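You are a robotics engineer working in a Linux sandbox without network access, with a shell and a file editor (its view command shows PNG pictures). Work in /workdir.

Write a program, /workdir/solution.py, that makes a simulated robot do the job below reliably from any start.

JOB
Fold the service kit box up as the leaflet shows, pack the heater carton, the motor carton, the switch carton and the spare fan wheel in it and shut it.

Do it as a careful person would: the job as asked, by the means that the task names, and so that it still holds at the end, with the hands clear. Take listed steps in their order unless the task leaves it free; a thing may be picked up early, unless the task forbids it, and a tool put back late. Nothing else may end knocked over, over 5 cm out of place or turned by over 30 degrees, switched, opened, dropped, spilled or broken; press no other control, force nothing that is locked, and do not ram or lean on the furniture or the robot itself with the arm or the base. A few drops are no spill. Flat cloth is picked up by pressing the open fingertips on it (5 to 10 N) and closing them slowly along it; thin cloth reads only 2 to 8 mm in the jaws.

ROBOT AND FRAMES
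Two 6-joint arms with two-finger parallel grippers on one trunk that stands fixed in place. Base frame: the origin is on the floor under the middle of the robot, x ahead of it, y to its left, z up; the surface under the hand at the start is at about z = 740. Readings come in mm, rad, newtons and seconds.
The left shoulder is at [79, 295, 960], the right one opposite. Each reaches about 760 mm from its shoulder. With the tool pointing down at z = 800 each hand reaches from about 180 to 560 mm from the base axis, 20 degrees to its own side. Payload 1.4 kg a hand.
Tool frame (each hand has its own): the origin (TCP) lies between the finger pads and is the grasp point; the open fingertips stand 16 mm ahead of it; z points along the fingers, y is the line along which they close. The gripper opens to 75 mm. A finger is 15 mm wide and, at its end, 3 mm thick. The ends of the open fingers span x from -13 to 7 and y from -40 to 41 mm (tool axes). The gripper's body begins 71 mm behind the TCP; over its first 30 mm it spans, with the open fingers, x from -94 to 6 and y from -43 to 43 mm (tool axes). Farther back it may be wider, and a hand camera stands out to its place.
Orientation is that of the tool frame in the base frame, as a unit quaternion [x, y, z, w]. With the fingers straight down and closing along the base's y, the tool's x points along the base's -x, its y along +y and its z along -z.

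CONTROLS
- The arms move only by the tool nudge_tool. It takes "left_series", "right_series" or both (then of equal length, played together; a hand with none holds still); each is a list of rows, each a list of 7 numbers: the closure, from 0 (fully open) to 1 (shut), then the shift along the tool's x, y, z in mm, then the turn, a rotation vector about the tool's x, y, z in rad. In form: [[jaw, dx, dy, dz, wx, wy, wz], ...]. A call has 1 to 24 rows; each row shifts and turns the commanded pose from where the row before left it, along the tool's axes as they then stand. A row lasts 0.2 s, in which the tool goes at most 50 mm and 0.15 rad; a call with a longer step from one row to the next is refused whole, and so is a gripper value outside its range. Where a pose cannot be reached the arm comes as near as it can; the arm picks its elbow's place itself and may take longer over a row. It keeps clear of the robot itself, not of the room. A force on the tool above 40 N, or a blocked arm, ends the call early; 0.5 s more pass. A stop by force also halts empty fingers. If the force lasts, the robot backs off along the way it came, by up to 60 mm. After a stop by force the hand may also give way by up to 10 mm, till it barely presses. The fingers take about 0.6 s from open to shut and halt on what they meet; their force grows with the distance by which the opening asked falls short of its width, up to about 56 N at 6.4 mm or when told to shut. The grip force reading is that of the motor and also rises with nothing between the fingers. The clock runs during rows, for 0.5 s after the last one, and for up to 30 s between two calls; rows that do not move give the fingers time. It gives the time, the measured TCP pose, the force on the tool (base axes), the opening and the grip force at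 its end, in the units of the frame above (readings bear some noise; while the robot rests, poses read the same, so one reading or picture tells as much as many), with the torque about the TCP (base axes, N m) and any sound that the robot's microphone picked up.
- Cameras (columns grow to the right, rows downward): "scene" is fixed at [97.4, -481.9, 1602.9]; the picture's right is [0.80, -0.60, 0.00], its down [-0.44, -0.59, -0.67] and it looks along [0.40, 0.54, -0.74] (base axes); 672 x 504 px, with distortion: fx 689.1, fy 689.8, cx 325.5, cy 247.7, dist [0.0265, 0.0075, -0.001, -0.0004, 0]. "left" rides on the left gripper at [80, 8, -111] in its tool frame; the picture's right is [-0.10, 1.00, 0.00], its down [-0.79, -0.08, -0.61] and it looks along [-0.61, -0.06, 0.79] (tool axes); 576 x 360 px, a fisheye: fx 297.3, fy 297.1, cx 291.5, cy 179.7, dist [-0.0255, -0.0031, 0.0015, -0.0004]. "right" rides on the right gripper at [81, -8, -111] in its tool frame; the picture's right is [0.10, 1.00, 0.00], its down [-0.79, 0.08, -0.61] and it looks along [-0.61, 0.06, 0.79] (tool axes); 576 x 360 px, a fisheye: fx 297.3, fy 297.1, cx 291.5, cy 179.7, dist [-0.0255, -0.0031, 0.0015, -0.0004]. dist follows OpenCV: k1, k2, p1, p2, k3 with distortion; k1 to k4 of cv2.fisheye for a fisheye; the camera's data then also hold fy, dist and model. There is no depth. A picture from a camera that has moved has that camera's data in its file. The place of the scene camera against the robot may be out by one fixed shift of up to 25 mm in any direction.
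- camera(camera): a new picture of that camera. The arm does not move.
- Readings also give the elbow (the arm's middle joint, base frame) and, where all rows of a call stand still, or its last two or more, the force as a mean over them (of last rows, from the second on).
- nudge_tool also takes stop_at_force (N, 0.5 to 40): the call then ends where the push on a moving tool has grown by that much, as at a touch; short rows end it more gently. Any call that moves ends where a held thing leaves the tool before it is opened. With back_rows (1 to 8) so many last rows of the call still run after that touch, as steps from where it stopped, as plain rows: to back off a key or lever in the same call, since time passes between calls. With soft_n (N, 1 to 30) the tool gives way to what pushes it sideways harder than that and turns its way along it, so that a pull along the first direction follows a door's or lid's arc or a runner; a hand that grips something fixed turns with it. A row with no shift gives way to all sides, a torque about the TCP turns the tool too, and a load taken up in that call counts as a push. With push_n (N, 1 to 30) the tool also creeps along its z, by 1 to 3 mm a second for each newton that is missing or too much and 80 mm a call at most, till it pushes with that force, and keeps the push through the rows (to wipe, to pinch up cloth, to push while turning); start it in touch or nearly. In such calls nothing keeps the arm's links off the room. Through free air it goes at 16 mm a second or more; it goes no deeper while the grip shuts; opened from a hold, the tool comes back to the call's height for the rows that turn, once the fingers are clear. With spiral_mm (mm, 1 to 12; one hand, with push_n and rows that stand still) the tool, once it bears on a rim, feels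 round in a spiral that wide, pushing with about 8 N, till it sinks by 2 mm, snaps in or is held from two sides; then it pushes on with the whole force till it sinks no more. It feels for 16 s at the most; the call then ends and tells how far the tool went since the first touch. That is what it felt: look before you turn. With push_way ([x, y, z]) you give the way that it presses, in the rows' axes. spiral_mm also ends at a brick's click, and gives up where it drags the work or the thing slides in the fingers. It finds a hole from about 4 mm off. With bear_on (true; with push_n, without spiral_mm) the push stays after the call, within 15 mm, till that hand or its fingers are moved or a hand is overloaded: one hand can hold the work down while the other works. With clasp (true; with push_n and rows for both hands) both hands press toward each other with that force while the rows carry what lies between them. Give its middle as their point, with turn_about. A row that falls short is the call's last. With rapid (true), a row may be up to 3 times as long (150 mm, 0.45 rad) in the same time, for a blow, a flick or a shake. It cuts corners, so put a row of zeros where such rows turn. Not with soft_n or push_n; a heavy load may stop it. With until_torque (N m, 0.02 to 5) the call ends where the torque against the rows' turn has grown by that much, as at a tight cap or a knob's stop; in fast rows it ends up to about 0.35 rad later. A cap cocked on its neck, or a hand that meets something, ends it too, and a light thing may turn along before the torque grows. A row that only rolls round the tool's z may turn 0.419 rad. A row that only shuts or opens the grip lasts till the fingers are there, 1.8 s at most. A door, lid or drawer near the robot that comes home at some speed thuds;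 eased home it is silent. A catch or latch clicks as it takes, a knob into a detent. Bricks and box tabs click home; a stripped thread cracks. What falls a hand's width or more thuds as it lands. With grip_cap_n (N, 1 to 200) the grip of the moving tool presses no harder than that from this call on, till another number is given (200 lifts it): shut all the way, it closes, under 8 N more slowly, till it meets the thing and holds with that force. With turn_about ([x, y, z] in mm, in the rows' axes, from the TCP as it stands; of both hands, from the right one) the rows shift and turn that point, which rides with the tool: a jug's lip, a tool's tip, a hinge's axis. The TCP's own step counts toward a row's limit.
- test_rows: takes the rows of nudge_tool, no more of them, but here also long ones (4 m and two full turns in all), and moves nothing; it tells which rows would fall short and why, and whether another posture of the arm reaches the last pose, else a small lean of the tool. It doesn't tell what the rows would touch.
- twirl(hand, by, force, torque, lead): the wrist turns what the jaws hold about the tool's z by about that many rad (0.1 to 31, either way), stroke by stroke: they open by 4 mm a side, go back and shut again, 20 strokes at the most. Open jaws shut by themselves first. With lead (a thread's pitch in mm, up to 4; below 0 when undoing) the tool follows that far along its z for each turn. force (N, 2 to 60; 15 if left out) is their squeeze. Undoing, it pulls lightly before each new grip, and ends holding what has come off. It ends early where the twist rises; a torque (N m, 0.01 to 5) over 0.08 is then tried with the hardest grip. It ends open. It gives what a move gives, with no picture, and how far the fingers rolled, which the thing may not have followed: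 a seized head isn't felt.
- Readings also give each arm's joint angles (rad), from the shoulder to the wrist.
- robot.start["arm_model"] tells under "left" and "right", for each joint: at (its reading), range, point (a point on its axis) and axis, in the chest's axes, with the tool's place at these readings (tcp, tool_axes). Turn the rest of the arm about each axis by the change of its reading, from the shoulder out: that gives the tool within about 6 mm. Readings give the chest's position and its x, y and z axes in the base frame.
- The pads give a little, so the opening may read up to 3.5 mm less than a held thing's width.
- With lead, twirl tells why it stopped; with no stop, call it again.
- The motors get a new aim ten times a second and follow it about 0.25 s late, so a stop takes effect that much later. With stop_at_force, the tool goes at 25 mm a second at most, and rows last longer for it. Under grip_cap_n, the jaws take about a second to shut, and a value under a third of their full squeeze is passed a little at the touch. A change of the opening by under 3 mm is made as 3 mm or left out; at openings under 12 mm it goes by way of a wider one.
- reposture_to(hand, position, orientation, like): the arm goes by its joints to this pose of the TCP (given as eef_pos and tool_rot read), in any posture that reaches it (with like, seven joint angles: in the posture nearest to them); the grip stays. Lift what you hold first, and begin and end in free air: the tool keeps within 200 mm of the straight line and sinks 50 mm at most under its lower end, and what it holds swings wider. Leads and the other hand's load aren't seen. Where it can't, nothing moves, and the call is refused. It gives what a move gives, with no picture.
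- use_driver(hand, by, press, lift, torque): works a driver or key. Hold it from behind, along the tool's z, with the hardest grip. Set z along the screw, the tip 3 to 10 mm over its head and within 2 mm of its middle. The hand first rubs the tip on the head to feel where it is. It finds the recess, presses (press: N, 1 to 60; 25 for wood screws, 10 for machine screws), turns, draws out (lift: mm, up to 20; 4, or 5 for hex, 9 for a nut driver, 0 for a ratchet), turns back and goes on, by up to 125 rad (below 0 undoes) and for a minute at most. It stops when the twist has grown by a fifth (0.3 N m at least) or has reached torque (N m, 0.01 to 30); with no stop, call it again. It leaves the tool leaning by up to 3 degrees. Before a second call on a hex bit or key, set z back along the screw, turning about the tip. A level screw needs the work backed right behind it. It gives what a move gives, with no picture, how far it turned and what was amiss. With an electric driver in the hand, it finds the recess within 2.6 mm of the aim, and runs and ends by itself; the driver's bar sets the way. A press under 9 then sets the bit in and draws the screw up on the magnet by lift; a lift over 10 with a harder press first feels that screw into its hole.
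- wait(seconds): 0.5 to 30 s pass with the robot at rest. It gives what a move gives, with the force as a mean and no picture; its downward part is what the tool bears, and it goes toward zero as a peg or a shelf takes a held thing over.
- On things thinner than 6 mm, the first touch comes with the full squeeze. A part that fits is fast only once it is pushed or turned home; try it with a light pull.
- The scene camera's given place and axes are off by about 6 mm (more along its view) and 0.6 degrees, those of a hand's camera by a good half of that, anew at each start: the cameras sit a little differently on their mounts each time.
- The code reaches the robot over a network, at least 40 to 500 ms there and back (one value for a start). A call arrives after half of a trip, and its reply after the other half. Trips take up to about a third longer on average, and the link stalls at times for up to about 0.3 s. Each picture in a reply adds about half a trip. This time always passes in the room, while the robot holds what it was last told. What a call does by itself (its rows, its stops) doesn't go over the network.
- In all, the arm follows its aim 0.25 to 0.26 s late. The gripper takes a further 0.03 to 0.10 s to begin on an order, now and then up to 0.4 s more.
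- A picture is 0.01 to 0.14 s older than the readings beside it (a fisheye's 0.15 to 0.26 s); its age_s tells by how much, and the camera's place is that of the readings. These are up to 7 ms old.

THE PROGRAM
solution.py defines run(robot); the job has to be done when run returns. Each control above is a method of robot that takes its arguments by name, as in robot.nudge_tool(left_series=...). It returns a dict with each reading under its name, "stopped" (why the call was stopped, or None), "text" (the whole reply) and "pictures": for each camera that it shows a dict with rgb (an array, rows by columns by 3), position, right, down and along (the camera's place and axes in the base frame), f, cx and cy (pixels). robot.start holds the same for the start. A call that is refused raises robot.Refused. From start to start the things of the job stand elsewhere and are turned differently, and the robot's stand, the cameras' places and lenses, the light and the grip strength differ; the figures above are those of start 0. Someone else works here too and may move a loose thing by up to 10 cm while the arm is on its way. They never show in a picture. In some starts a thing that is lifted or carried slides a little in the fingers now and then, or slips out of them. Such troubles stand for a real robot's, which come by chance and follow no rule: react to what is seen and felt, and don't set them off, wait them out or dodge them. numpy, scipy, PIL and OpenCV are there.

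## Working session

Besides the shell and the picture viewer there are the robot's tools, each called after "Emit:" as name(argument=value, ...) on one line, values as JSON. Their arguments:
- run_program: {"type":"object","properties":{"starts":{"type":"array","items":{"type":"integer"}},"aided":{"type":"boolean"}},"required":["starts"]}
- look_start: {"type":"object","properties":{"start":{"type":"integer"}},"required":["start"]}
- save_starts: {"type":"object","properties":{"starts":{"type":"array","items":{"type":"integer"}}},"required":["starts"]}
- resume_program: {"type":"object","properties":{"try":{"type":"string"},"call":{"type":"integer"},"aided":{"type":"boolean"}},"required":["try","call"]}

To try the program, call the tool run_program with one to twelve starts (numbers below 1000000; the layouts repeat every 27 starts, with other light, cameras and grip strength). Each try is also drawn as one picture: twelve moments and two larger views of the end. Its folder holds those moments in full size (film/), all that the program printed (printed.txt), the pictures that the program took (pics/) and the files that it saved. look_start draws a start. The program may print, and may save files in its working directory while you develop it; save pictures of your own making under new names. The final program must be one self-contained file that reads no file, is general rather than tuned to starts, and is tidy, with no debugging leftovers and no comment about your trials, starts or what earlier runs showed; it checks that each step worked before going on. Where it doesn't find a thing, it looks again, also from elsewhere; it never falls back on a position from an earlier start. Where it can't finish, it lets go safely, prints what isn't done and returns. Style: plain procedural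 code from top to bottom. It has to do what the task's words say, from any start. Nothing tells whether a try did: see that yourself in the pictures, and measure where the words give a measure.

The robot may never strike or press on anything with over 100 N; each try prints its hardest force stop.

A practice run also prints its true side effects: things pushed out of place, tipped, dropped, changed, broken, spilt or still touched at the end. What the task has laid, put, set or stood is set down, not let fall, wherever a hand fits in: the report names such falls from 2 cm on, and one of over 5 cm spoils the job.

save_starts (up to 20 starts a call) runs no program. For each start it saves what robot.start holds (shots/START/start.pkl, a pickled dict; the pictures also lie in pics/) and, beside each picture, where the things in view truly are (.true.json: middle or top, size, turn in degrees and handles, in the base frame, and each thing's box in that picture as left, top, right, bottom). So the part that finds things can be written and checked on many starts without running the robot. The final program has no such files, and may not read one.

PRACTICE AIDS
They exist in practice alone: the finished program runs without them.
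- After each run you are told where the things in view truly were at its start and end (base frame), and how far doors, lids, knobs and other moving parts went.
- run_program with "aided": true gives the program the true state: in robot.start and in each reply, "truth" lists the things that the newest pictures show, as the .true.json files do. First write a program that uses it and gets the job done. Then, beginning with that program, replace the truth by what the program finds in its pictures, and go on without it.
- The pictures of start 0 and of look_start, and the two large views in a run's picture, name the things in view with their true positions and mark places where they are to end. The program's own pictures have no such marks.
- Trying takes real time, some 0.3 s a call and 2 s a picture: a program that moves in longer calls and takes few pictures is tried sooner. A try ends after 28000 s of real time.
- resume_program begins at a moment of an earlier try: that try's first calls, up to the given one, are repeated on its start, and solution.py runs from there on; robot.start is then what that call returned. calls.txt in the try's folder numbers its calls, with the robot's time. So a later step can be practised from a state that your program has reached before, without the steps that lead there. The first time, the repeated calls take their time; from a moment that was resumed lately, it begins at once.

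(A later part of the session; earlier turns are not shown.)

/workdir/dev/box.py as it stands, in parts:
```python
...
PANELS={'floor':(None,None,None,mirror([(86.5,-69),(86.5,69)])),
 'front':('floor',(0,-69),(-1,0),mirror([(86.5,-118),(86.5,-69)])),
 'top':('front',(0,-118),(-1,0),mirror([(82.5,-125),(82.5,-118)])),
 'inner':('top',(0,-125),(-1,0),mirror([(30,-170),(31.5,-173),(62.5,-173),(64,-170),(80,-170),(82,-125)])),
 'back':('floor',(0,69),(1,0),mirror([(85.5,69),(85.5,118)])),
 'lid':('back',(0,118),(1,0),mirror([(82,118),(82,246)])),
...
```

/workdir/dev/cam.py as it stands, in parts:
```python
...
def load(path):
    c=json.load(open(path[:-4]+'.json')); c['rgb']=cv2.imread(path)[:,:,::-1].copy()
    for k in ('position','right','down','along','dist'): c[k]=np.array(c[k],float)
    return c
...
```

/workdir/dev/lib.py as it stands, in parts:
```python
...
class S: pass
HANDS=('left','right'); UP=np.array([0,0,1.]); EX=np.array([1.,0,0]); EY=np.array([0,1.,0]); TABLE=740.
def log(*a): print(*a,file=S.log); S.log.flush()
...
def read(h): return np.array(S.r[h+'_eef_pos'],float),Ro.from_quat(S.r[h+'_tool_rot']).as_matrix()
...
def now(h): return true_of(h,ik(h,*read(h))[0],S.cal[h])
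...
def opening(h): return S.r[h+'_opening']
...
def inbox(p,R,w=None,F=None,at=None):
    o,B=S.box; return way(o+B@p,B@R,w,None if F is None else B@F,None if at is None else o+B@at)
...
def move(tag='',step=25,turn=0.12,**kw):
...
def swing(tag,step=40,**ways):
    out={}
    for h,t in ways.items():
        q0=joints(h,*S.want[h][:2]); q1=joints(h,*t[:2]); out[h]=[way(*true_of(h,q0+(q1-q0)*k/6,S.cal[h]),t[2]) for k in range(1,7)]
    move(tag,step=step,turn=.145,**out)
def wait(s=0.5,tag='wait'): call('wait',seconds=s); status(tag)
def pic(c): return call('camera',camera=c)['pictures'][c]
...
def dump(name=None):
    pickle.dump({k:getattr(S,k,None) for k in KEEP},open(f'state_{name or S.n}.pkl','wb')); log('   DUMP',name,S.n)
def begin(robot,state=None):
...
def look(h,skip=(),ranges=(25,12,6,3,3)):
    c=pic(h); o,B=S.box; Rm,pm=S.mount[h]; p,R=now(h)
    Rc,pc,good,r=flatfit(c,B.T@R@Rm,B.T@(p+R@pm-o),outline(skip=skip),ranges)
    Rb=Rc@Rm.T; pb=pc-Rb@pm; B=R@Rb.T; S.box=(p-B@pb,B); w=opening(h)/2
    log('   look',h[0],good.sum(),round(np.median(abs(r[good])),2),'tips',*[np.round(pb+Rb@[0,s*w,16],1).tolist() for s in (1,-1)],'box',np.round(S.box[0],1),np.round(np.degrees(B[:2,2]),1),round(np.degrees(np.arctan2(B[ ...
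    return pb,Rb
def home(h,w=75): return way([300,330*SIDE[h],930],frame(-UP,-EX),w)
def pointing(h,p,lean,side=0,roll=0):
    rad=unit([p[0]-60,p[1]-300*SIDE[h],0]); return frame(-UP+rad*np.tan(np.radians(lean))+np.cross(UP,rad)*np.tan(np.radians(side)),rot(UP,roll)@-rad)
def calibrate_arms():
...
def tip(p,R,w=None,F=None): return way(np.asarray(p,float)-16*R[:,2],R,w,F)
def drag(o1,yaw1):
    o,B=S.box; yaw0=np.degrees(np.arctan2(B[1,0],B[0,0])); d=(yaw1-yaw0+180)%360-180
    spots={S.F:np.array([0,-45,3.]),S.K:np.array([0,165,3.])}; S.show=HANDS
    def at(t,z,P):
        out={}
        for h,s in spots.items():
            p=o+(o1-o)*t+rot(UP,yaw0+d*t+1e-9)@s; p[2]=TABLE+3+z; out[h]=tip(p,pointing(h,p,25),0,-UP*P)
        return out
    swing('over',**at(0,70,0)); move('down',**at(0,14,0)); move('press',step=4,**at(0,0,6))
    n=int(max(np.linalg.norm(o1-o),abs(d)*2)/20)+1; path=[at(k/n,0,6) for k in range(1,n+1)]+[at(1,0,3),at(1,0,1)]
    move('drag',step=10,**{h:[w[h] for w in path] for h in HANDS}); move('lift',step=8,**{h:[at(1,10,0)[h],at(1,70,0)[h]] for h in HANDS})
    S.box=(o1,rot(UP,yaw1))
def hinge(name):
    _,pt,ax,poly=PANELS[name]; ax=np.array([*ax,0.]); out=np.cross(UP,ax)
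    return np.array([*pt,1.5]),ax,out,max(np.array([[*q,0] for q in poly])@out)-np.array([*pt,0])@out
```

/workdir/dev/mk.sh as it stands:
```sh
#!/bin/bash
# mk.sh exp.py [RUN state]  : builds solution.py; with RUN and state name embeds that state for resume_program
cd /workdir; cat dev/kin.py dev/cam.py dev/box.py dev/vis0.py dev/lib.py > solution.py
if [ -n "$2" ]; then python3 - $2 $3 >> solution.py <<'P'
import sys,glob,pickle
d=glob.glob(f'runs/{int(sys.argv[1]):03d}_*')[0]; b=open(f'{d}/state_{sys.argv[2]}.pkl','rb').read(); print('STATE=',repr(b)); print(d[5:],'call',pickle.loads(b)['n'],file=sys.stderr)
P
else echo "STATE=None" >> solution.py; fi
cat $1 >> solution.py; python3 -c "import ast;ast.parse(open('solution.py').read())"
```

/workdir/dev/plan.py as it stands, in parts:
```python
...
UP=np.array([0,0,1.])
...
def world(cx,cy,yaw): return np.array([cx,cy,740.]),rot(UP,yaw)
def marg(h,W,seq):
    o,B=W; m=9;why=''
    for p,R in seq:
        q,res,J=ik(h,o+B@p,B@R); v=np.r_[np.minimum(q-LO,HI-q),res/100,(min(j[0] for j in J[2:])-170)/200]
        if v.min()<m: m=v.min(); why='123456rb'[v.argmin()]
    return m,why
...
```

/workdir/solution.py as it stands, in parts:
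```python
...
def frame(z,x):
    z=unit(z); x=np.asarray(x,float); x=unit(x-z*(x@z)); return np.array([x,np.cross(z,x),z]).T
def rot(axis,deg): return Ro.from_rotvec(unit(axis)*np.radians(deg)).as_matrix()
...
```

```bash
cd /workdir; cat runs/016*/log.txt | cut -c1-220; tail -5 runs/016*/calls.txt; ls runs/016*
```

```text
left [0.4 0.6 5.5] 0.96
right [ 3.3 -1.6 -0.1] 0.96
#1 home l:[167,-305,175] e[0,-1,1] F[-3,-1,2] o75 g0 r:[76,349,175] e[1,-1,1] F[-2,-1,1] o75 g0 | 423 6 741 y172 t0 
#2 cal l:[6,7,135] e[1,0,1] F[9,-6,-1] o75 g0 |  
   look l 220 0.25 tips [-10.7, -26.7, 132.6] [26.7, 38.2, 131.7] box [423.3   3.2 742.8] [0.8 0.5] 169.8
#4 cal l:[0,2,82] e[0,-1,-3] F[-5,4,-2] o75 g0 |  
   look l 184 0.24 tips [-29.8, 1.7, 104.8] [30.3, 2.6, 60.1] box [424.1   4.8 742. ] [ 0.7 -0.3] 169.7
#6 cal l:[12,11,85] e[1,0,1] F[-4,0,0] o75 g0 |  
   look l 194 0.24 tips [25.7, -17.6, 73.9] [-8.7, 45.7, 94.1] box [422.8   5.9 742.8] [-0.4  1.4] 171.1
#8 cal l:[0,14,52] e[0,0,-2] F[-2,1,-1] o75 g0 |  
   look l 203 0.24 tips [-2.2, -21.8, 40.4] [8.8, 46.5, 68.9] box [427.    5.1 740.9] [-0.9  0.3] 169.9
#10 home l:[179,-296,175] e[-1,1,-1] F[-1,1,-2] o75 g0 |  
#11 cal r:[-10,104,134] e[1,2,1] F[2,1,0] o75 g0 |  
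   look r 208 0.25 tips [18.5, 70.8, 136.4] [-25.2, 131.6, 134.8] box [422.3  -1.6 737. ] [0.3 1.6] 174.2
#13 cal r:[-11,100,85] e[1,0,-2] F[-3,-4,-2] o75 g0 |  
   look r 180 0.25 tips [18.4, 105.8, 60.6] [-42.4, 101.6, 104.1] box [423.2   1.2 738.7] [0.  2.3] 173.8
#15 cal r:[0,98,84] e[0,1,1] F[3,1,0] o75 g0 |  
   look r 210 0.26 tips [-16.9, 65.0, 100.4] [11.2, 129.9, 75.8] box [419.9   1.6 735.1] [0.8 1.8] 173.5
#17 cal r:[-12,94,58] e[0,0,-1] F[-6,-2,-2] o75 g0 |  
   look r 116 0.02 tips [-1.1, 65.2, 76.0] [-20.2, 130.8, 45.3] box [424.2   4.7 732.3] [-0.3  2. ] 172.9
#19 home r:[81,351,171] e[1,-2,0] F[3,-2,-2] o75 g0 |  
left [-0.  -0.3  0.7 -0.3  1.2  2.2] [ 1.6 -2.5 -0.9]
right [ 0.6  0.  -0.  -1.2  1.4 -1.1] [-3.7 -0.1 -0.2]
cal rms 1.03 [2.79 0.53 0.01]
#20 over l:[0,-46,75] e[0,-1,2] F[-5,1,0] o0 g45 r:[-2,166,75] e[-2,1,2] F[-4,-3,0] o0 g44 |  
#21 down l:[-1,-45,20] e[-1,0,3] F[2,-2,2] o0 g46 r:[0,165,20] e[0,1,3] F[1,1,0] o0 g44 |  
#22 press l:[10,-51,2] e[9,-6,0] F[1,-1,8] o0 g46 r:[10,171,3] e[10,6,0] F[2,1,9] o0 g44 |  
#23 drag l:[35,-85,3] e[-4,4,0] F[1,-1,1] o0 g46 r:[5,122,8] e[1,3,5] F[3,3,2] o0 g44 | 418 29 742 y176 t0 
#24 lift l:[42,-89,70] e[3,0,-3] F[-1,1,-2] o0 g46 r:[5,120,70] e[1,2,-3] F[0,1,-2] o0 g44 | 417 29 742 y176 t0 
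   look l 270 0.24 tips [29.3, -67.3, 71.9] [29.3, -67.3, 71.9] box [419.2  31.6 737.5] [ 0.5 -0.2] 175.8
#26 home l:[29,-67,72] e[3,0,-3] F[1,0,-1] o0 g46 r:[95,368,176] e[1,0,-1] F[6,-2,-2] o75 g0 |  
   DUMP flat 26
22 44.3 s nudge_tool
23 46.8 s nudge_tool
24 49.4 s nudge_tool
25 49.4 s camera
26 52.7 s nudge_tool
calls.txt
film
film.png
log.txt
pics
printed.txt
solution.py
state_flat.pkl
```

```bash
cd /workdir; python3 - <<'E'
s=open('dev/lib.py').read()
a=s.index('def drag'); b=s.index('def hinge')
s=s[:a]+'''def tip_now(h): p,R=now(h); return p+16*R[:,2]
def drag(o1,yaw1):
    o,B=S.box; yaw0=np.degrees(np.arctan2(B[1,0],B[0,0])); d=(yaw1-yaw0+180)%360-180
    spots={S.F:np.array([0,-45,3.]),S.K:np.array([0,165,3.])}; S.show=HANDS
    def spot(h,t,z=0):
        p=o+(o1-o)*t+rot(UP,yaw0+d*t+1e-9)@spots[h]; p[2]=TABLE+3+z; return p
    at=lambda h,p,P=0,shift=0:tip(p+shift,pointing(h,p,25),0,-UP*P)
    swing('over',**{h:at(h,spot(h,0,70)) for h in HANDS}); move('down',**{h:at(h,spot(h,0,14)) for h in HANDS})
    move('press',step=4,**{h:[at(h,spot(h,0,0)),at(h,spot(h,0,0),5)] for h in HANDS})
    for h in HANDS: spots[h]=rot(UP,-yaw0+1e-9)@(tip_now(h)-o)
    n=int(max(np.linalg.norm(o1-o),abs(d)*2)/20)+1
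    move('drag',step=8,**{h:[at(h,spot(h,k/n),5) for k in range(1,n+1)] for h in HANDS}); shift={h:np.zeros(3) for h in HANDS}
    for i in range(4):
        e={h:(spot(h,1)-tip_now(h))*[1,1,0] for h in HANDS}
        if max(map(np.linalg.norm,e.values()))<4: break
        for h in HANDS: shift[h]+=e[h]
        move('more',step=6,**{h:at(h,spot(h,1),5,shift[h]) for h in HANDS})
    move('lift',step=8,**{h:[at(h,tip_now(h),5),at(h,tip_now(h)),at(h,tip_now(h)+UP*15)] for h in HANDS})
    move('up',**{h:at(h,tip_now(h)+UP*70) for h in HANDS})
    S.box=(o1,rot(UP,yaw1))
'''+s[b:]
open('dev/lib.py','w').write(s)
E
cat > dev/ops.py <<'E'
def scoop_pose(name,at,R0,a,tilt,w,P,dz=0,wc=None):
    """finger A's tip `a` inside the crease, the hand tilted about it"""
    c,ax,out,L=hinge(name); A=np.array([*at,3.+dz])-out*a; T=rot(ax,tilt+1e-9); R=T@R0
    return inbox(A+T@out*w/2-16*R[:,2],R,w if wc is None else wc,-UP*P,A)
def scoop_shape(L,a,phi,up):
    """tilt and opening with the panel's edge `up` above finger B's tip"""
    f=np.radians(phi); v=np.array([a+L*np.cos(f)+1.5*np.sin(f),L*np.sin(f)-1.5*np.cos(f)-1.5]); d=np.linalg.norm(v)
    return np.degrees(np.arctan2(v[1],v[0])-np.arcsin(up/d)),np.sqrt(d*d-up*up)
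def fold_flat(h,name,at,lean,flip,skip):
    c,ax,out,L=hinge(name); R0=rot(out,lean)@frame(-UP,flip*ax); S.show=(h,); a=66-L
    P=lambda *x,**k:scoop_pose(name,at,R0,*x,**k)
    swing('over',**{h:P(a,0,75,0,80)}); look(h,skip)
    move('near',step=12,**{h:P(a,-3,75,0,18)}); look(h,skip)
    move('down',step=4,**{h:[P(a,-3,75,0,1),P(a,-3,75,20)]}); pb,Rb=look(h,skip)
    a=(np.array([*at,0])-(pb+16*Rb[:,2]-out*opening(h)/2))@out; log('   a',a)
    move('close',step=2,grip_cap_n=18,**{h:[P(a,-2,a+L,20),P(a,-1,a+L,20,wc=a+L-3)]})
    for f0 in (15,35,52):
        ws=[]
        for f in np.linspace(f0-12,f0,3):
            t,w=scoop_shape(L,a,f,0); ws.append(P(a,t,w,20,wc=w-5))
        move(f'f{f0}',step=5,turn=.05,**{h:ws})
    pic(h)
    move('open',step=5,turn=.05,**{h:[P(a,t,w,20,wc=w),P(a,t-8,75,14),P(a,-1,75,14)]}); pb,Rb=look(h,skip)
    a=(np.array([*at,0])-(pb+16*Rb[:,2]-out*opening(h)/2))@out; log('   a',a)
    rest=S.truth[TRUE[name]]['now']; up=L*np.sin(np.radians(rest))-3
    t,w=scoop_shape(L,a,rest,up); move('close',step=2,**{h:[P(a,t,w,20),P(a,t,w,20,wc=w-4)]})
    for f0 in (45,62,80):
        ws=[]
        for f in np.linspace(f0-12,f0,3):
            t,w=scoop_shape(L,a,f,up); ws.append(P(a,t,w,20,wc=w-5))
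        move(f'f{f0}',step=5,turn=.05,**{h:ws})
    pic(h)
    move('upright',step=5,turn=.06,**{h:[P(a,t/2,(w+a+8)/2,16),P(a,0,a+8,12)]}); pic(h)
    move('vice',step=3,grip_cap_n=30,**{h:[P(a,0,a+3,4),P(1.5,0,3,0,3,wc=0)]}); pic(h)
    for f in (100,110,118):
        T=rot(ax,f-90); R=T@R0; H=np.array([*at,1.5])
        move(f'f{f}',step=5,turn=.05,**{h:inbox(H+T@UP*5-16*R[:,2],R,0,-UP*4)})
    pic(h); wait(1)
    move('let go',step=5,turn=.06,**{h:[inbox(H+UP*8-16*R0[:,2],R0,0),inbox(H+UP*8-16*R0[:,2],R0,40),inbox(H+UP*8-16*R0[:,2],R0,50)]})
    move('up',**{h:inbox(H+UP*80-16*R0[:,2],R0,75)}); pic(h); wait(1)
TRUE={'sideR':'right side','sideL':'left side','flap':'lid flap','wingR':'right lid wing','wingL':'left lid wing'}
E
sed -i 's#dev/lib.py > solution.py#dev/lib.py dev/ops.py > solution.py#' dev/mk.sh
cat > dev/e1.py <<'E'
def run(robot):
    begin(robot); S.F,S.K='left','right'
    calibrate_arms(); drag(np.array([400,55,TABLE]),182); look('left'); swing('home',right=home('right')); dump('flat')
    fold_flat('left','sideL',(-86.5,-10),-20,-1,('sideL','fearL','bearL')); dump('sideL')
E
dev/mk.sh dev/e1.py
```

```text
(no output)
```

Emit:
run_program(starts=[5], aided=true)

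```text
start 5: the program crashed; ended at 80 s after 42 calls; force stops 0; side effects: svc box is still touched; picture: runs/017_start5/film.png
truly, at the start (base frame, mm): service kit box middle [423.0, 6.0, 741.0], turned 172.0 degrees; heater carton middle [442.0, 275.0, 753.0], turned 2.0 degrees; service kit box inside top [422.0, 4.0, 743.0], turned 172.0 degrees; motor carton middle [692.0, 149.0, 753.0], turned -20.0 degrees; switch carton middle [465.0, -357.0, 751.0], turned -180.0 degrees; spare fan wheel middle [513.0, -282.0, 748.0], turned -163.0 degrees; service kit box right side middle [312.0, 20.0, 741.0], turned to 0.0 degrees (shut 90.0, open 0.0); service kit box right front ear middle [325.0, 114.0, 741.0], turned to -0.0 degrees (shut 90.0, open 0.0); service kit box right lid wing middle [299.0, -165.0, 741.0], turned to 0.0 degrees (shut 90.0, open 0.0); service kit box right back ear middle [300.0, -72.0, 741.0], turned to 0.0 degrees (shut 90.0, open 0.0); service kit box lid middle [399.0, -175.0, 741.0], turned to -0.0 degrees (shut 90.0, open 0.0); service kit box back wall middle [410.0, -87.0, 741.0], turned to -0.0 degrees (shut 90.0, open 0.0); service kit box front wall middle [435.0, 99.0, 741.0], turned to -0.0 degrees (shut 90.0, open 0.0); service kit box wall top middle [439.0, 126.0, 741.0], turned to -0.0 degrees (shut 90.0, open 0.0); service kit box lid flap middle [388.0, -258.0, 741.0], turned to 0.0 degrees (shut 90.0, open 0.0); service kit box inner wall middle [442.0, 153.0, 741.0], turned to -0.0 degrees (shut 90.0, open 0.0)
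truly, at the end (base frame, mm): service kit box middle [413.0, 39.0, 742.0], turned 177.0 degrees; heater carton middle [442.0, 275.0, 753.0], turned 2.0 degrees; service kit box inside top [413.0, 38.0, 743.0], turned 177.0 degrees; motor carton middle [692.0, 149.0, 753.0], turned -20.0 degrees; switch carton middle [465.0, -357.0, 751.0], turned -180.0 degrees; spare fan wheel middle [513.0, -282.0, 748.0], turned -163.0 degrees; service kit box left side middle [524.0, 34.0, 743.0], turned to 2.5 degrees (shut 90.0, open 0.0); service kit box left front ear middle [528.0, 129.0, 743.0], turned to 0.0 degrees (shut 90.0, open 0.0); service kit box left back ear middle [519.0, -59.0, 743.0], turned to 0.0 degrees (shut 90.0, open 0.0); service kit box front wall middle [417.0, 133.0, 742.0], turned to 0.0 degrees (shut 90.0, open 0.0); service kit box wall top middle [419.0, 161.0, 742.0], turned to -0.0 degrees (shut 90.0, open 0.0); service kit box back wall middle [408.0, -54.0, 742.0], turned to 0.0 degrees (shut 90.0, open 0.0); service kit box inner wall middle [420.0, 188.0, 742.0], turned to -0.0 degrees (shut 90.0, open 0.0); service kit box right side middle [302.0, 45.0, 742.0], turned to 0.0 degrees (shut 90.0, open 0.0); service kit box left lid wing middle [504.0, -151.0, 742.0], turned to 0.0 degrees (shut 90.0, open 0.0); service kit box right front ear middle [307.0, 140.0, 742.0], turned to 0.0 degrees (shut 90.0, open 0.0)
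truly, parts that move: service kit box right side turns from 90 (shut) to 0 (open) degrees: 0 at the start, 0 to 0 on the way, 0 at the end; service kit box right front ear turns from 90 (shut) to 0 (open) degrees: -0 at the start, -0 to -0 on the way, 0 at the end; service kit box right lid wing turns from 90 (shut) to 0 (open) degrees: 0 at the start, 0 to 0 on the way, 0 at the end; service kit box right back ear turns from 90 (shut) to 0 (open) degrees: 0 at the start, 0 to 0 on the way, 0 at the end; service kit box lid turns from 90 (shut) to 0 (open) degrees: -0 at the start, -0 to -0 on the way, -0 at the end; service kit box back wall turns from 90 (shut) to 0 (open) degrees: -0 at the start, -0 to -0 on the way, 0 at the end; service kit box front wall turns from 90 (shut) to 0 (open) degrees: -0 at the start, -0 to -0 on the way, 0 at the end; service kit box wall top turns from 90 (shut) to 0 (open) degrees: -0 at the start, -0 to -0 on the way, -0 at the end
Traceback (most recent call last):
  File "solution.py", line 346, in run
    fold_flat('left','sideL',(-86.5,-10),-20,-1,('sideL','fearL','bearL')); dump('sideL')
    ~~~~~~~~~^^^^^^^^^^^^^^^^^^^^^^^^^^^^^^^^^^^^^^^^^^^^^^^^^^^^^^^^^^^^^
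  File "solution.py", line 321, in fold_flat
    move(f'f{f0}',step=5,turn=.05,**{h:ws})
    ~~~~^^^^^^^^^^^^^^^^^^^^^^^^^^^^^^^^^^^
  File "solution.py", line 226, in move
    status(tag); dump(); raise RuntimeError('stopped')
                         ^^^^^^^^^^^^^^^^^^^^^^^^^^^^^
RuntimeError: stopped
```

```bash
cd /workdir; sed -n '/cal rms/,$p' runs/017*/log.txt | cut -c1-220
```

```text
cal rms 0.94 [2.42 0.85 0.01]
#20 over l:[2,-47,74] e[2,-2,1] F[4,-3,0] o0 g45 r:[-2,166,76] e[-2,1,3] F[1,2,-1] o0 g45 |  
#21 down l:[-2,-46,20] e[-1,-1,3] F[-1,1,2] o0 g46 r:[0,165,20] e[0,0,3] F[0,0,2] o0 g44 |  
#22 press l:[1,-47,3] e[1,-2,0] F[2,-1,5] o0 g46 r:[2,166,3] e[2,1,0] F[-1,1,5] o0 g44 |  
#23 drag l:[35,-84,3] e[-5,6,0] F[-2,2,2] o0 g46 r:[7,137,4] e[1,16,1] F[-2,2,4] o0 g44 | 413 30 742 y176 t0 
#24 more l:[41,-92,3] e[-4,4,-1] F[-1,1,3] o0 g46 r:[7,127,4] e[2,23,1] F[1,3,7] o0 g44 | 411 38 742 y177 t0 
#25 more l:[42,-92,2] e[-2,3,-1] F[1,1,4] o0 g46 r:[7,126,3] e[2,29,0] F[5,8,11] o0 g44 |  
#26 more l:[43,-93,3] e[0,1,-1] F[1,0,4] o0 g46 r:[7,125,3] e[3,33,1] F[4,9,11] o0 g44 | 411 39 742 y177 t0 
#27 more l:[43,-92,2] e[3,-1,-1] F[1,-1,4] o0 g46 r:[7,124,3] e[3,37,1] F[1,8,11] o0 g44 |  
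#28 lift l:[45,-93,14] e[2,-1,-3] F[0,0,-3] o0 g46 r:[7,127,16] e[1,3,-2] F[-3,-4,-3] o0 g45 |  
#29 up l:[47,-93,80] e[2,-1,-4] F[3,-3,-1] o0 g46 r:[9,128,84] e[1,0,-2] F[2,2,0] o0 g44 |  
   look l 268 0.23 tips [25.7, -63.7, 81.8] [25.7, -63.7, 81.8] box [412.8  41.2 737.6] [ 0.5 -0.2] 177.4
#31 home l:[26,-63,82] e[2,-1,-4] F[1,-1,-2] o0 g46 r:[98,373,176] e[0,-2,-1] F[-2,0,-1] o75 g0 |  
   DUMP flat 31
#32 over l:[-106,-10,85] e[1,0,2] F[5,-2,-1] o75 g0 |  
   look l 163 0.24 tips [-143.3, -10.6, 83.0] [-68.4, -10.3, 81.9] box [412.3  40.5 740.7] [0.8 0.2] 177.4
#34 near l:[-106,-9,22] e[0,1,3] F[-8,4,-1] o75 g0 |  
   look l 146 0.25 tips [-143.6, -10.5, 19.2] [-68.8, -10.7, 23.0] box [412.5  38.7 741.3] [0.5 0.3] 177.6
#37 down l:[-106,-13,-1] e[0,-3,-2] F[5,0,20] o74 g0 | 411 39 741 y177 t0 
   look l 119 0.26 tips [-146.1, -8.7, 2.0] [-71.7, -10.1, 4.7] box [410.2  41.9 737.3] [ 0.8 -0.2] 178.0
   a 14.872181015947035
#39 close l:[-106,-10,4] e[-3,0,2] F[0,0,20] o63 g12 | 412 39 741 y177 t0 ls=2
#40 f15 l:[-104,-8,9] e[-1,2,1] F[-4,1,19] o60 g9 |  ls=14
#41 f35 l:[-97,-10,13] e[3,0,-2] F[-2,2,19] o56 g0 |  ls=2
#42 f52 l:[-102,-7,26] e[-7,3,5] F[0,1,1] o53 g0 | 413 39 742 y177 t0  STOP stopped in row 8 (left hand): the arm was blocked (hand on something outside); the commanded pose is now the measured one
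   DUMP None 42
```

```bash
cd /workdir/dev
cat > p6.py <<'E'
from p2 import *
import json
def seq(name,at,l,f,lean_out):
    _,pt,ax,poly=PANELS[name]; ax=np.array([*ax,0.]); out=np.cross(UP,ax); H=np.array([*at,3.])
    R0=rot(out,l)@frame(-UP,f*ax); s=[]
    for th,w,a in ((-4,72,18),(15,64,18),(32,60,18),(-lean_out,4,-8),(0,4,2),(28,4,2)):
        R=rot(ax,th)@R0; s.append((H-out*a+rot(ax,th)@out*w/2-R[:,2]*16,R))
    return s
def best(W,name,at,lo,hs=('left','right'),L=range(-30,31,10)):
    m,why,h,l,f=max((*marg(h,W,seq(name,at,l,f,lo)),h,l,f) for h in hs for l in L for f in (1,-1)); return f'{m:5.2f}{why} {h[0]}{l:3d}{"+-"[f<0]}'
if __name__=='__main__':
  for s in range(27):
    b=[t for c in ('scene','left','right') for t in json.load(open(f'../shots/{s}/pics/000_{c}.true.json')) if t['name']=='service kit box'][0]
    W=world(*b['centre'][:2],b['yaw']); print(s,b['centre'][:2],b['yaw'],'|',*[best(W,n,(x,0),lo)+' |' for lo in (10,35) for n,x in (('sideR',86.5),('sideL',-86.5))])
  for c in [(400,55,182),(400,55,195),(380,70,195),(400,100,190)]:
    W=world(*c); print(c,*[n+best(W,n,at,35)+' |' for n,at in (('sideR',(86.5,0)),('sideL',(-86.5,0)),('wingR',(82,200)),('wingL',(-82,200)),('flap',(20,246)))])
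E
python3 p6.py
```

```text
Traceback (most recent call last):
  File "/workdir/dev/p6.py", line 13, in <module>
    b=[t for c in ('scene','left','right') for t in json.load(open(f'../shots/{s}/pics/000_{c}.true.json')) if t['name']=='service kit box'][0]
                                                                                                               ~^^^^^^^^
TypeError: string indices must be integers, not 'str'
```

```bash
cd /workdir; ls dev; wc -l dev/*.py
```

```text
box.py
cam.py
e1.py
e2.py
e_scoop1.py
kin.py
lib.py
mk.sh
mot.py
ops.py
p2.py
p3.py
p4.py
p5.py
p6.py
plan.py
sheet.py
t1.py
t2.py
t3.py
t4.py
t5.py
vis0.py
   19 dev/box.py
   36 dev/cam.py
    4 dev/e1.py
   17 dev/e2.py
   20 dev/e_scoop1.py
   38 dev/kin.py
  138 dev/lib.py
   83 dev/mot.py
   41 dev/ops.py
   33 dev/p2.py
    8 dev/p3.py
   28 dev/p4.py
   38 dev/p5.py
   16 dev/p6.py
   57 dev/plan.py
   18 dev/sheet.py
   49 dev/t1.py
   17 dev/t2.py
   51 dev/t3.py
   19 dev/t4.py
   11 dev/t5.py
   69 dev/vis0.py
  810 total
```

```bash
cd /workdir; cat dev/kin.py dev/cam.py dev/box.py
```

```text
import numpy as np
from scipy.spatial.transform import Rotation as Ro
SIDE={'left':1,'right':-1}
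LO=np.array([-2.58,-1.536,0.035,-1.536,-1.536,-2.059]); HI=np.array([2.58,2.059,3.054,1.536,1.536,2.059])
def unit(v):
    v=np.asarray(v,float); return v/np.linalg.norm(v)
def ik(hand,p,R):
    """joint angles (left-arm signs), reach reserve, and joint places"""
    base=np.array([60.,300.*SIDE[hand],960.])
    w=p-166.2*R[:,2]-44.4*R[:,0]-base
    yaw=np.arctan2(w[1],w[0]); e=np.array([np.cos(yaw),np.sin(yaw),0]); a=np.array([-e[1],e[0],0]); up=np.array([0,0,1.])
    z=R[:,2]; j5=np.arcsin(np.clip(z@a,-1,1)); s=np.arctan2(z@e,z[2])%(2*np.pi)
    d=np.sin(s)*e+np.cos(s)*up
    x0=np.cross(a,d)
    j6=np.arctan2(R[:,0]@np.cross(z,x0),R[:,0]@x0)
    k=w-74*d-20*e; r,h=k@e,k[2]; L=np.hypot(r,h)
    c=np.clip((L*L-264**2-252.3**2)/(2*264*252.3),-1,1); b=np.arccos(c)
    j2=np.arctan2(r,h)-np.arctan2(252.3*np.sin(b),264+252.3*c); j3=b+0.2402
    q=np.array([-yaw,j2,j3,s-j2-j3,j5,-j6])
    sh=base+20*e
    return q,516.3-L,[sh,sh+264*(np.sin(j2)*e+np.cos(j2)*up),base+w-74*d,base+w]
def margin(hand,p,R):
    q,res,_=ik(hand,p,R)
    return min(np.min(q-LO),np.min(HI-q),res/100)
def frame(z,x):
    z=unit(z); x=np.asarray(x,float); x=unit(x-z*(x@z)); return np.array([x,np.cross(z,x),z]).T
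def rot(axis,deg): return Ro.from_rotvec(unit(axis)*np.radians(deg)).as_matrix()
def fk(hand,q):
    """tool pose, and the axes and points of the joints"""
    base=np.array([60.,300.*SIDE[hand],960.]); up=np.array([0,0,1.])
    e=np.array([np.cos(q[0]),-np.sin(q[0]),0]); a=np.array([-e[1],e[0],0])
    dr=lambda t:np.sin(t)*e+np.cos(t)*up
    p2=base+20*e; p3=p2+264*dr(q[1]); p4=p3+252.3*dr(q[1]+q[2]-0.2402); d=dr(q[1]+q[2]+q[3]); w=p4+74*d
    x0=np.cross(a,d); z=d*np.cos(q[4])+a*np.sin(q[4]); x=x0*np.cos(q[5])-np.cross(z,x0)*np.sin(q[5])
    R=np.array([x,np.cross(z,x),z]).T
    return w+166.2*z+44.4*x,R,np.array([-up,a,a,a,-x0,-z]),np.array([base,p2,p3,p4,w,w])
def jac(hand,q,p):
    _,_,ax,pt=fk(hand,q); return np.vstack([np.cross(ax,(p-pt)/1000).T,ax.T])
import numpy as np, cv2, json, pickle
def load(path):
    c=json.load(open(path[:-4]+'.json')); c['rgb']=cv2.imread(path)[:,:,::-1].copy()
    for k in ('position','right','down','along','dist'): c[k]=np.array(c[k],float)
    return c
def cam_R(c):
    R=np.array([c['right'],c['down'],c['along']],float).T
    u,_,v=np.linalg.svd(R); return u@v
def lens(c,q):
    d=c['dist']
    if c['model']=='fisheye':
        r=np.hypot(q[...,0],q[...,1])+1e-9; t=np.arctan2(r,q[...,2]); t2=t*t
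        s=t*(1+t2*(d[0]+t2*(d[1]+t2*(d[2]+t2*d[3]))))/r
        x,y=q[...,0]*s,q[...,1]*s
    else:
        z=np.maximum(q[...,2],1e-3); a,b=q[...,0]/z,q[...,1]/z; r2=a*a+b*b
        k=1+r2*(d[0]+r2*(d[1]+r2*d[4]))
        x=a*k+2*d[2]*a*b+d[3]*(r2+2*a*a); y=b*k+d[2]*(r2+2*b*b)+2*d[3]*a*b
    return np.stack([c['cx']+c['f']*x,c['cy']+c['fy']*y],-1)
def project(c,P): return lens(c,(np.asarray(P,float)-c['position'])@cam_R(c))
def rays_cam(c,uv):
    uv=np.asarray(uv,float).reshape(-1,1,2); K=np.array([[c['f'],0,c['cx']],[0,c['fy'],c['cy']],[0,0,1]])
    if c['model']=='fisheye':
        x=(uv[:,0,0]-c['cx'])/c['f']; y=(uv[:,0,1]-c['cy'])/c['fy']; td=np.hypot(x,y)+1e-9; t=td.copy(); d=c['dist']
        for _ in range(8):
            t2=t*t; t=td/(1+t2*(d[0]+t2*(d[1]+t2*(d[2]+t2*d[3]))))
        return np.stack([x/td*np.sin(t),y/td*np.sin(t),np.cos(t)],-1)
    n=cv2.undistortPoints(uv,K,c['dist'])[:,0]; q=np.c_[n,np.ones(len(n))]; return q/np.linalg.norm(q,axis=1)[:,None]
def on_plane(c,uv,z):
    d=rays_cam(c,uv)@cam_R(c).T; return c['position']+d*((z-c['position'][2])/d[:,2])[:,None]
def rectify(c,o,yaw,xr,yr,s=3,z=743):
    X,Y=np.meshgrid(np.arange(xr[0],xr[1],1/s),np.arange(yr[1],yr[0],-1/s))
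    a=np.radians(yaw); P=np.stack([o[0]+np.cos(a)*X-np.sin(a)*Y,o[1]+np.sin(a)*X+np.cos(a)*Y,X*0+z],-1)
    uv=project(c,P).astype(np.float32)
    return cv2.remap(c['rgb'],uv[...,0],uv[...,1],cv2.INTER_CUBIC)
def save(p,im): cv2.imwrite(p,np.ascontiguousarray(im[:,:,::-1]))
import numpy as np, cv2
from scipy.spatial.transform import Rotation as Ro
TH=3.0
def mirror(half): return half+[(-x,y) for x,y in half[::-1]]
# name: (parent, hinge point, hinge axis, outline in the flat blank)
PANELS={'floor':(None,None,None,mirror([(86.5,-69),(86.5,69)])),
 'front':('floor',(0,-69),(-1,0),mirror([(86.5,-118),(86.5,-69)])),
 'top':('front',(0,-118),(-1,0),mirror([(82.5,-125),(82.5,-118)])),
 'inner':('top',(0,-125),(-1,0),mirror([(30,-170),(31.5,-173),(62.5,-173),(64,-170),(80,-170),(82,-125)])),
 'back':('floor',(0,69),(1,0),mirror([(85.5,69),(85.5,118)])),
 'lid':('back',(0,118),(1,0),mirror([(82,118),(82,246)])),
 'flap':('lid',(0,246),(1,0),mirror([(77,246),(65.5,286)]))}
for s,n in ((1,'R'),(-1,'L')):
    m=lambda pts:[(s*x,y) for x,y in pts][::s]
    PANELS['side'+n]=('floor',(s*86.5,0),(0,-s),m([(86.5,-65.5),(135,-65.5),(135,65.5),(86.5,65.5)]))
    PANELS['fear'+n]=('side'+n,(0,-65.5),(-1,0),m([(88.5,-124),(123,-124),(133.5,-103),(133.5,-65.5),(88.5,-65.5)]))
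    PANELS['bear'+n]=('side'+n,(0,65.5),(1,0),m([(88.5,65.5),(133.5,65.5),(133.5,101),(123,121),(88.5,121)]))
    PANELS['wing'+n]=('lid',(s*82,0),(0,-s),m([(82,124),(91,127),(101,135),(112,150),(122,169),(122,224),(82,239)]))
SLOTS=[[(s*x,y) for x,y in [(29,-62.5),(29,-58),(65,-58),(65,-62.5)]][::s] for s in (1,-1)]
```

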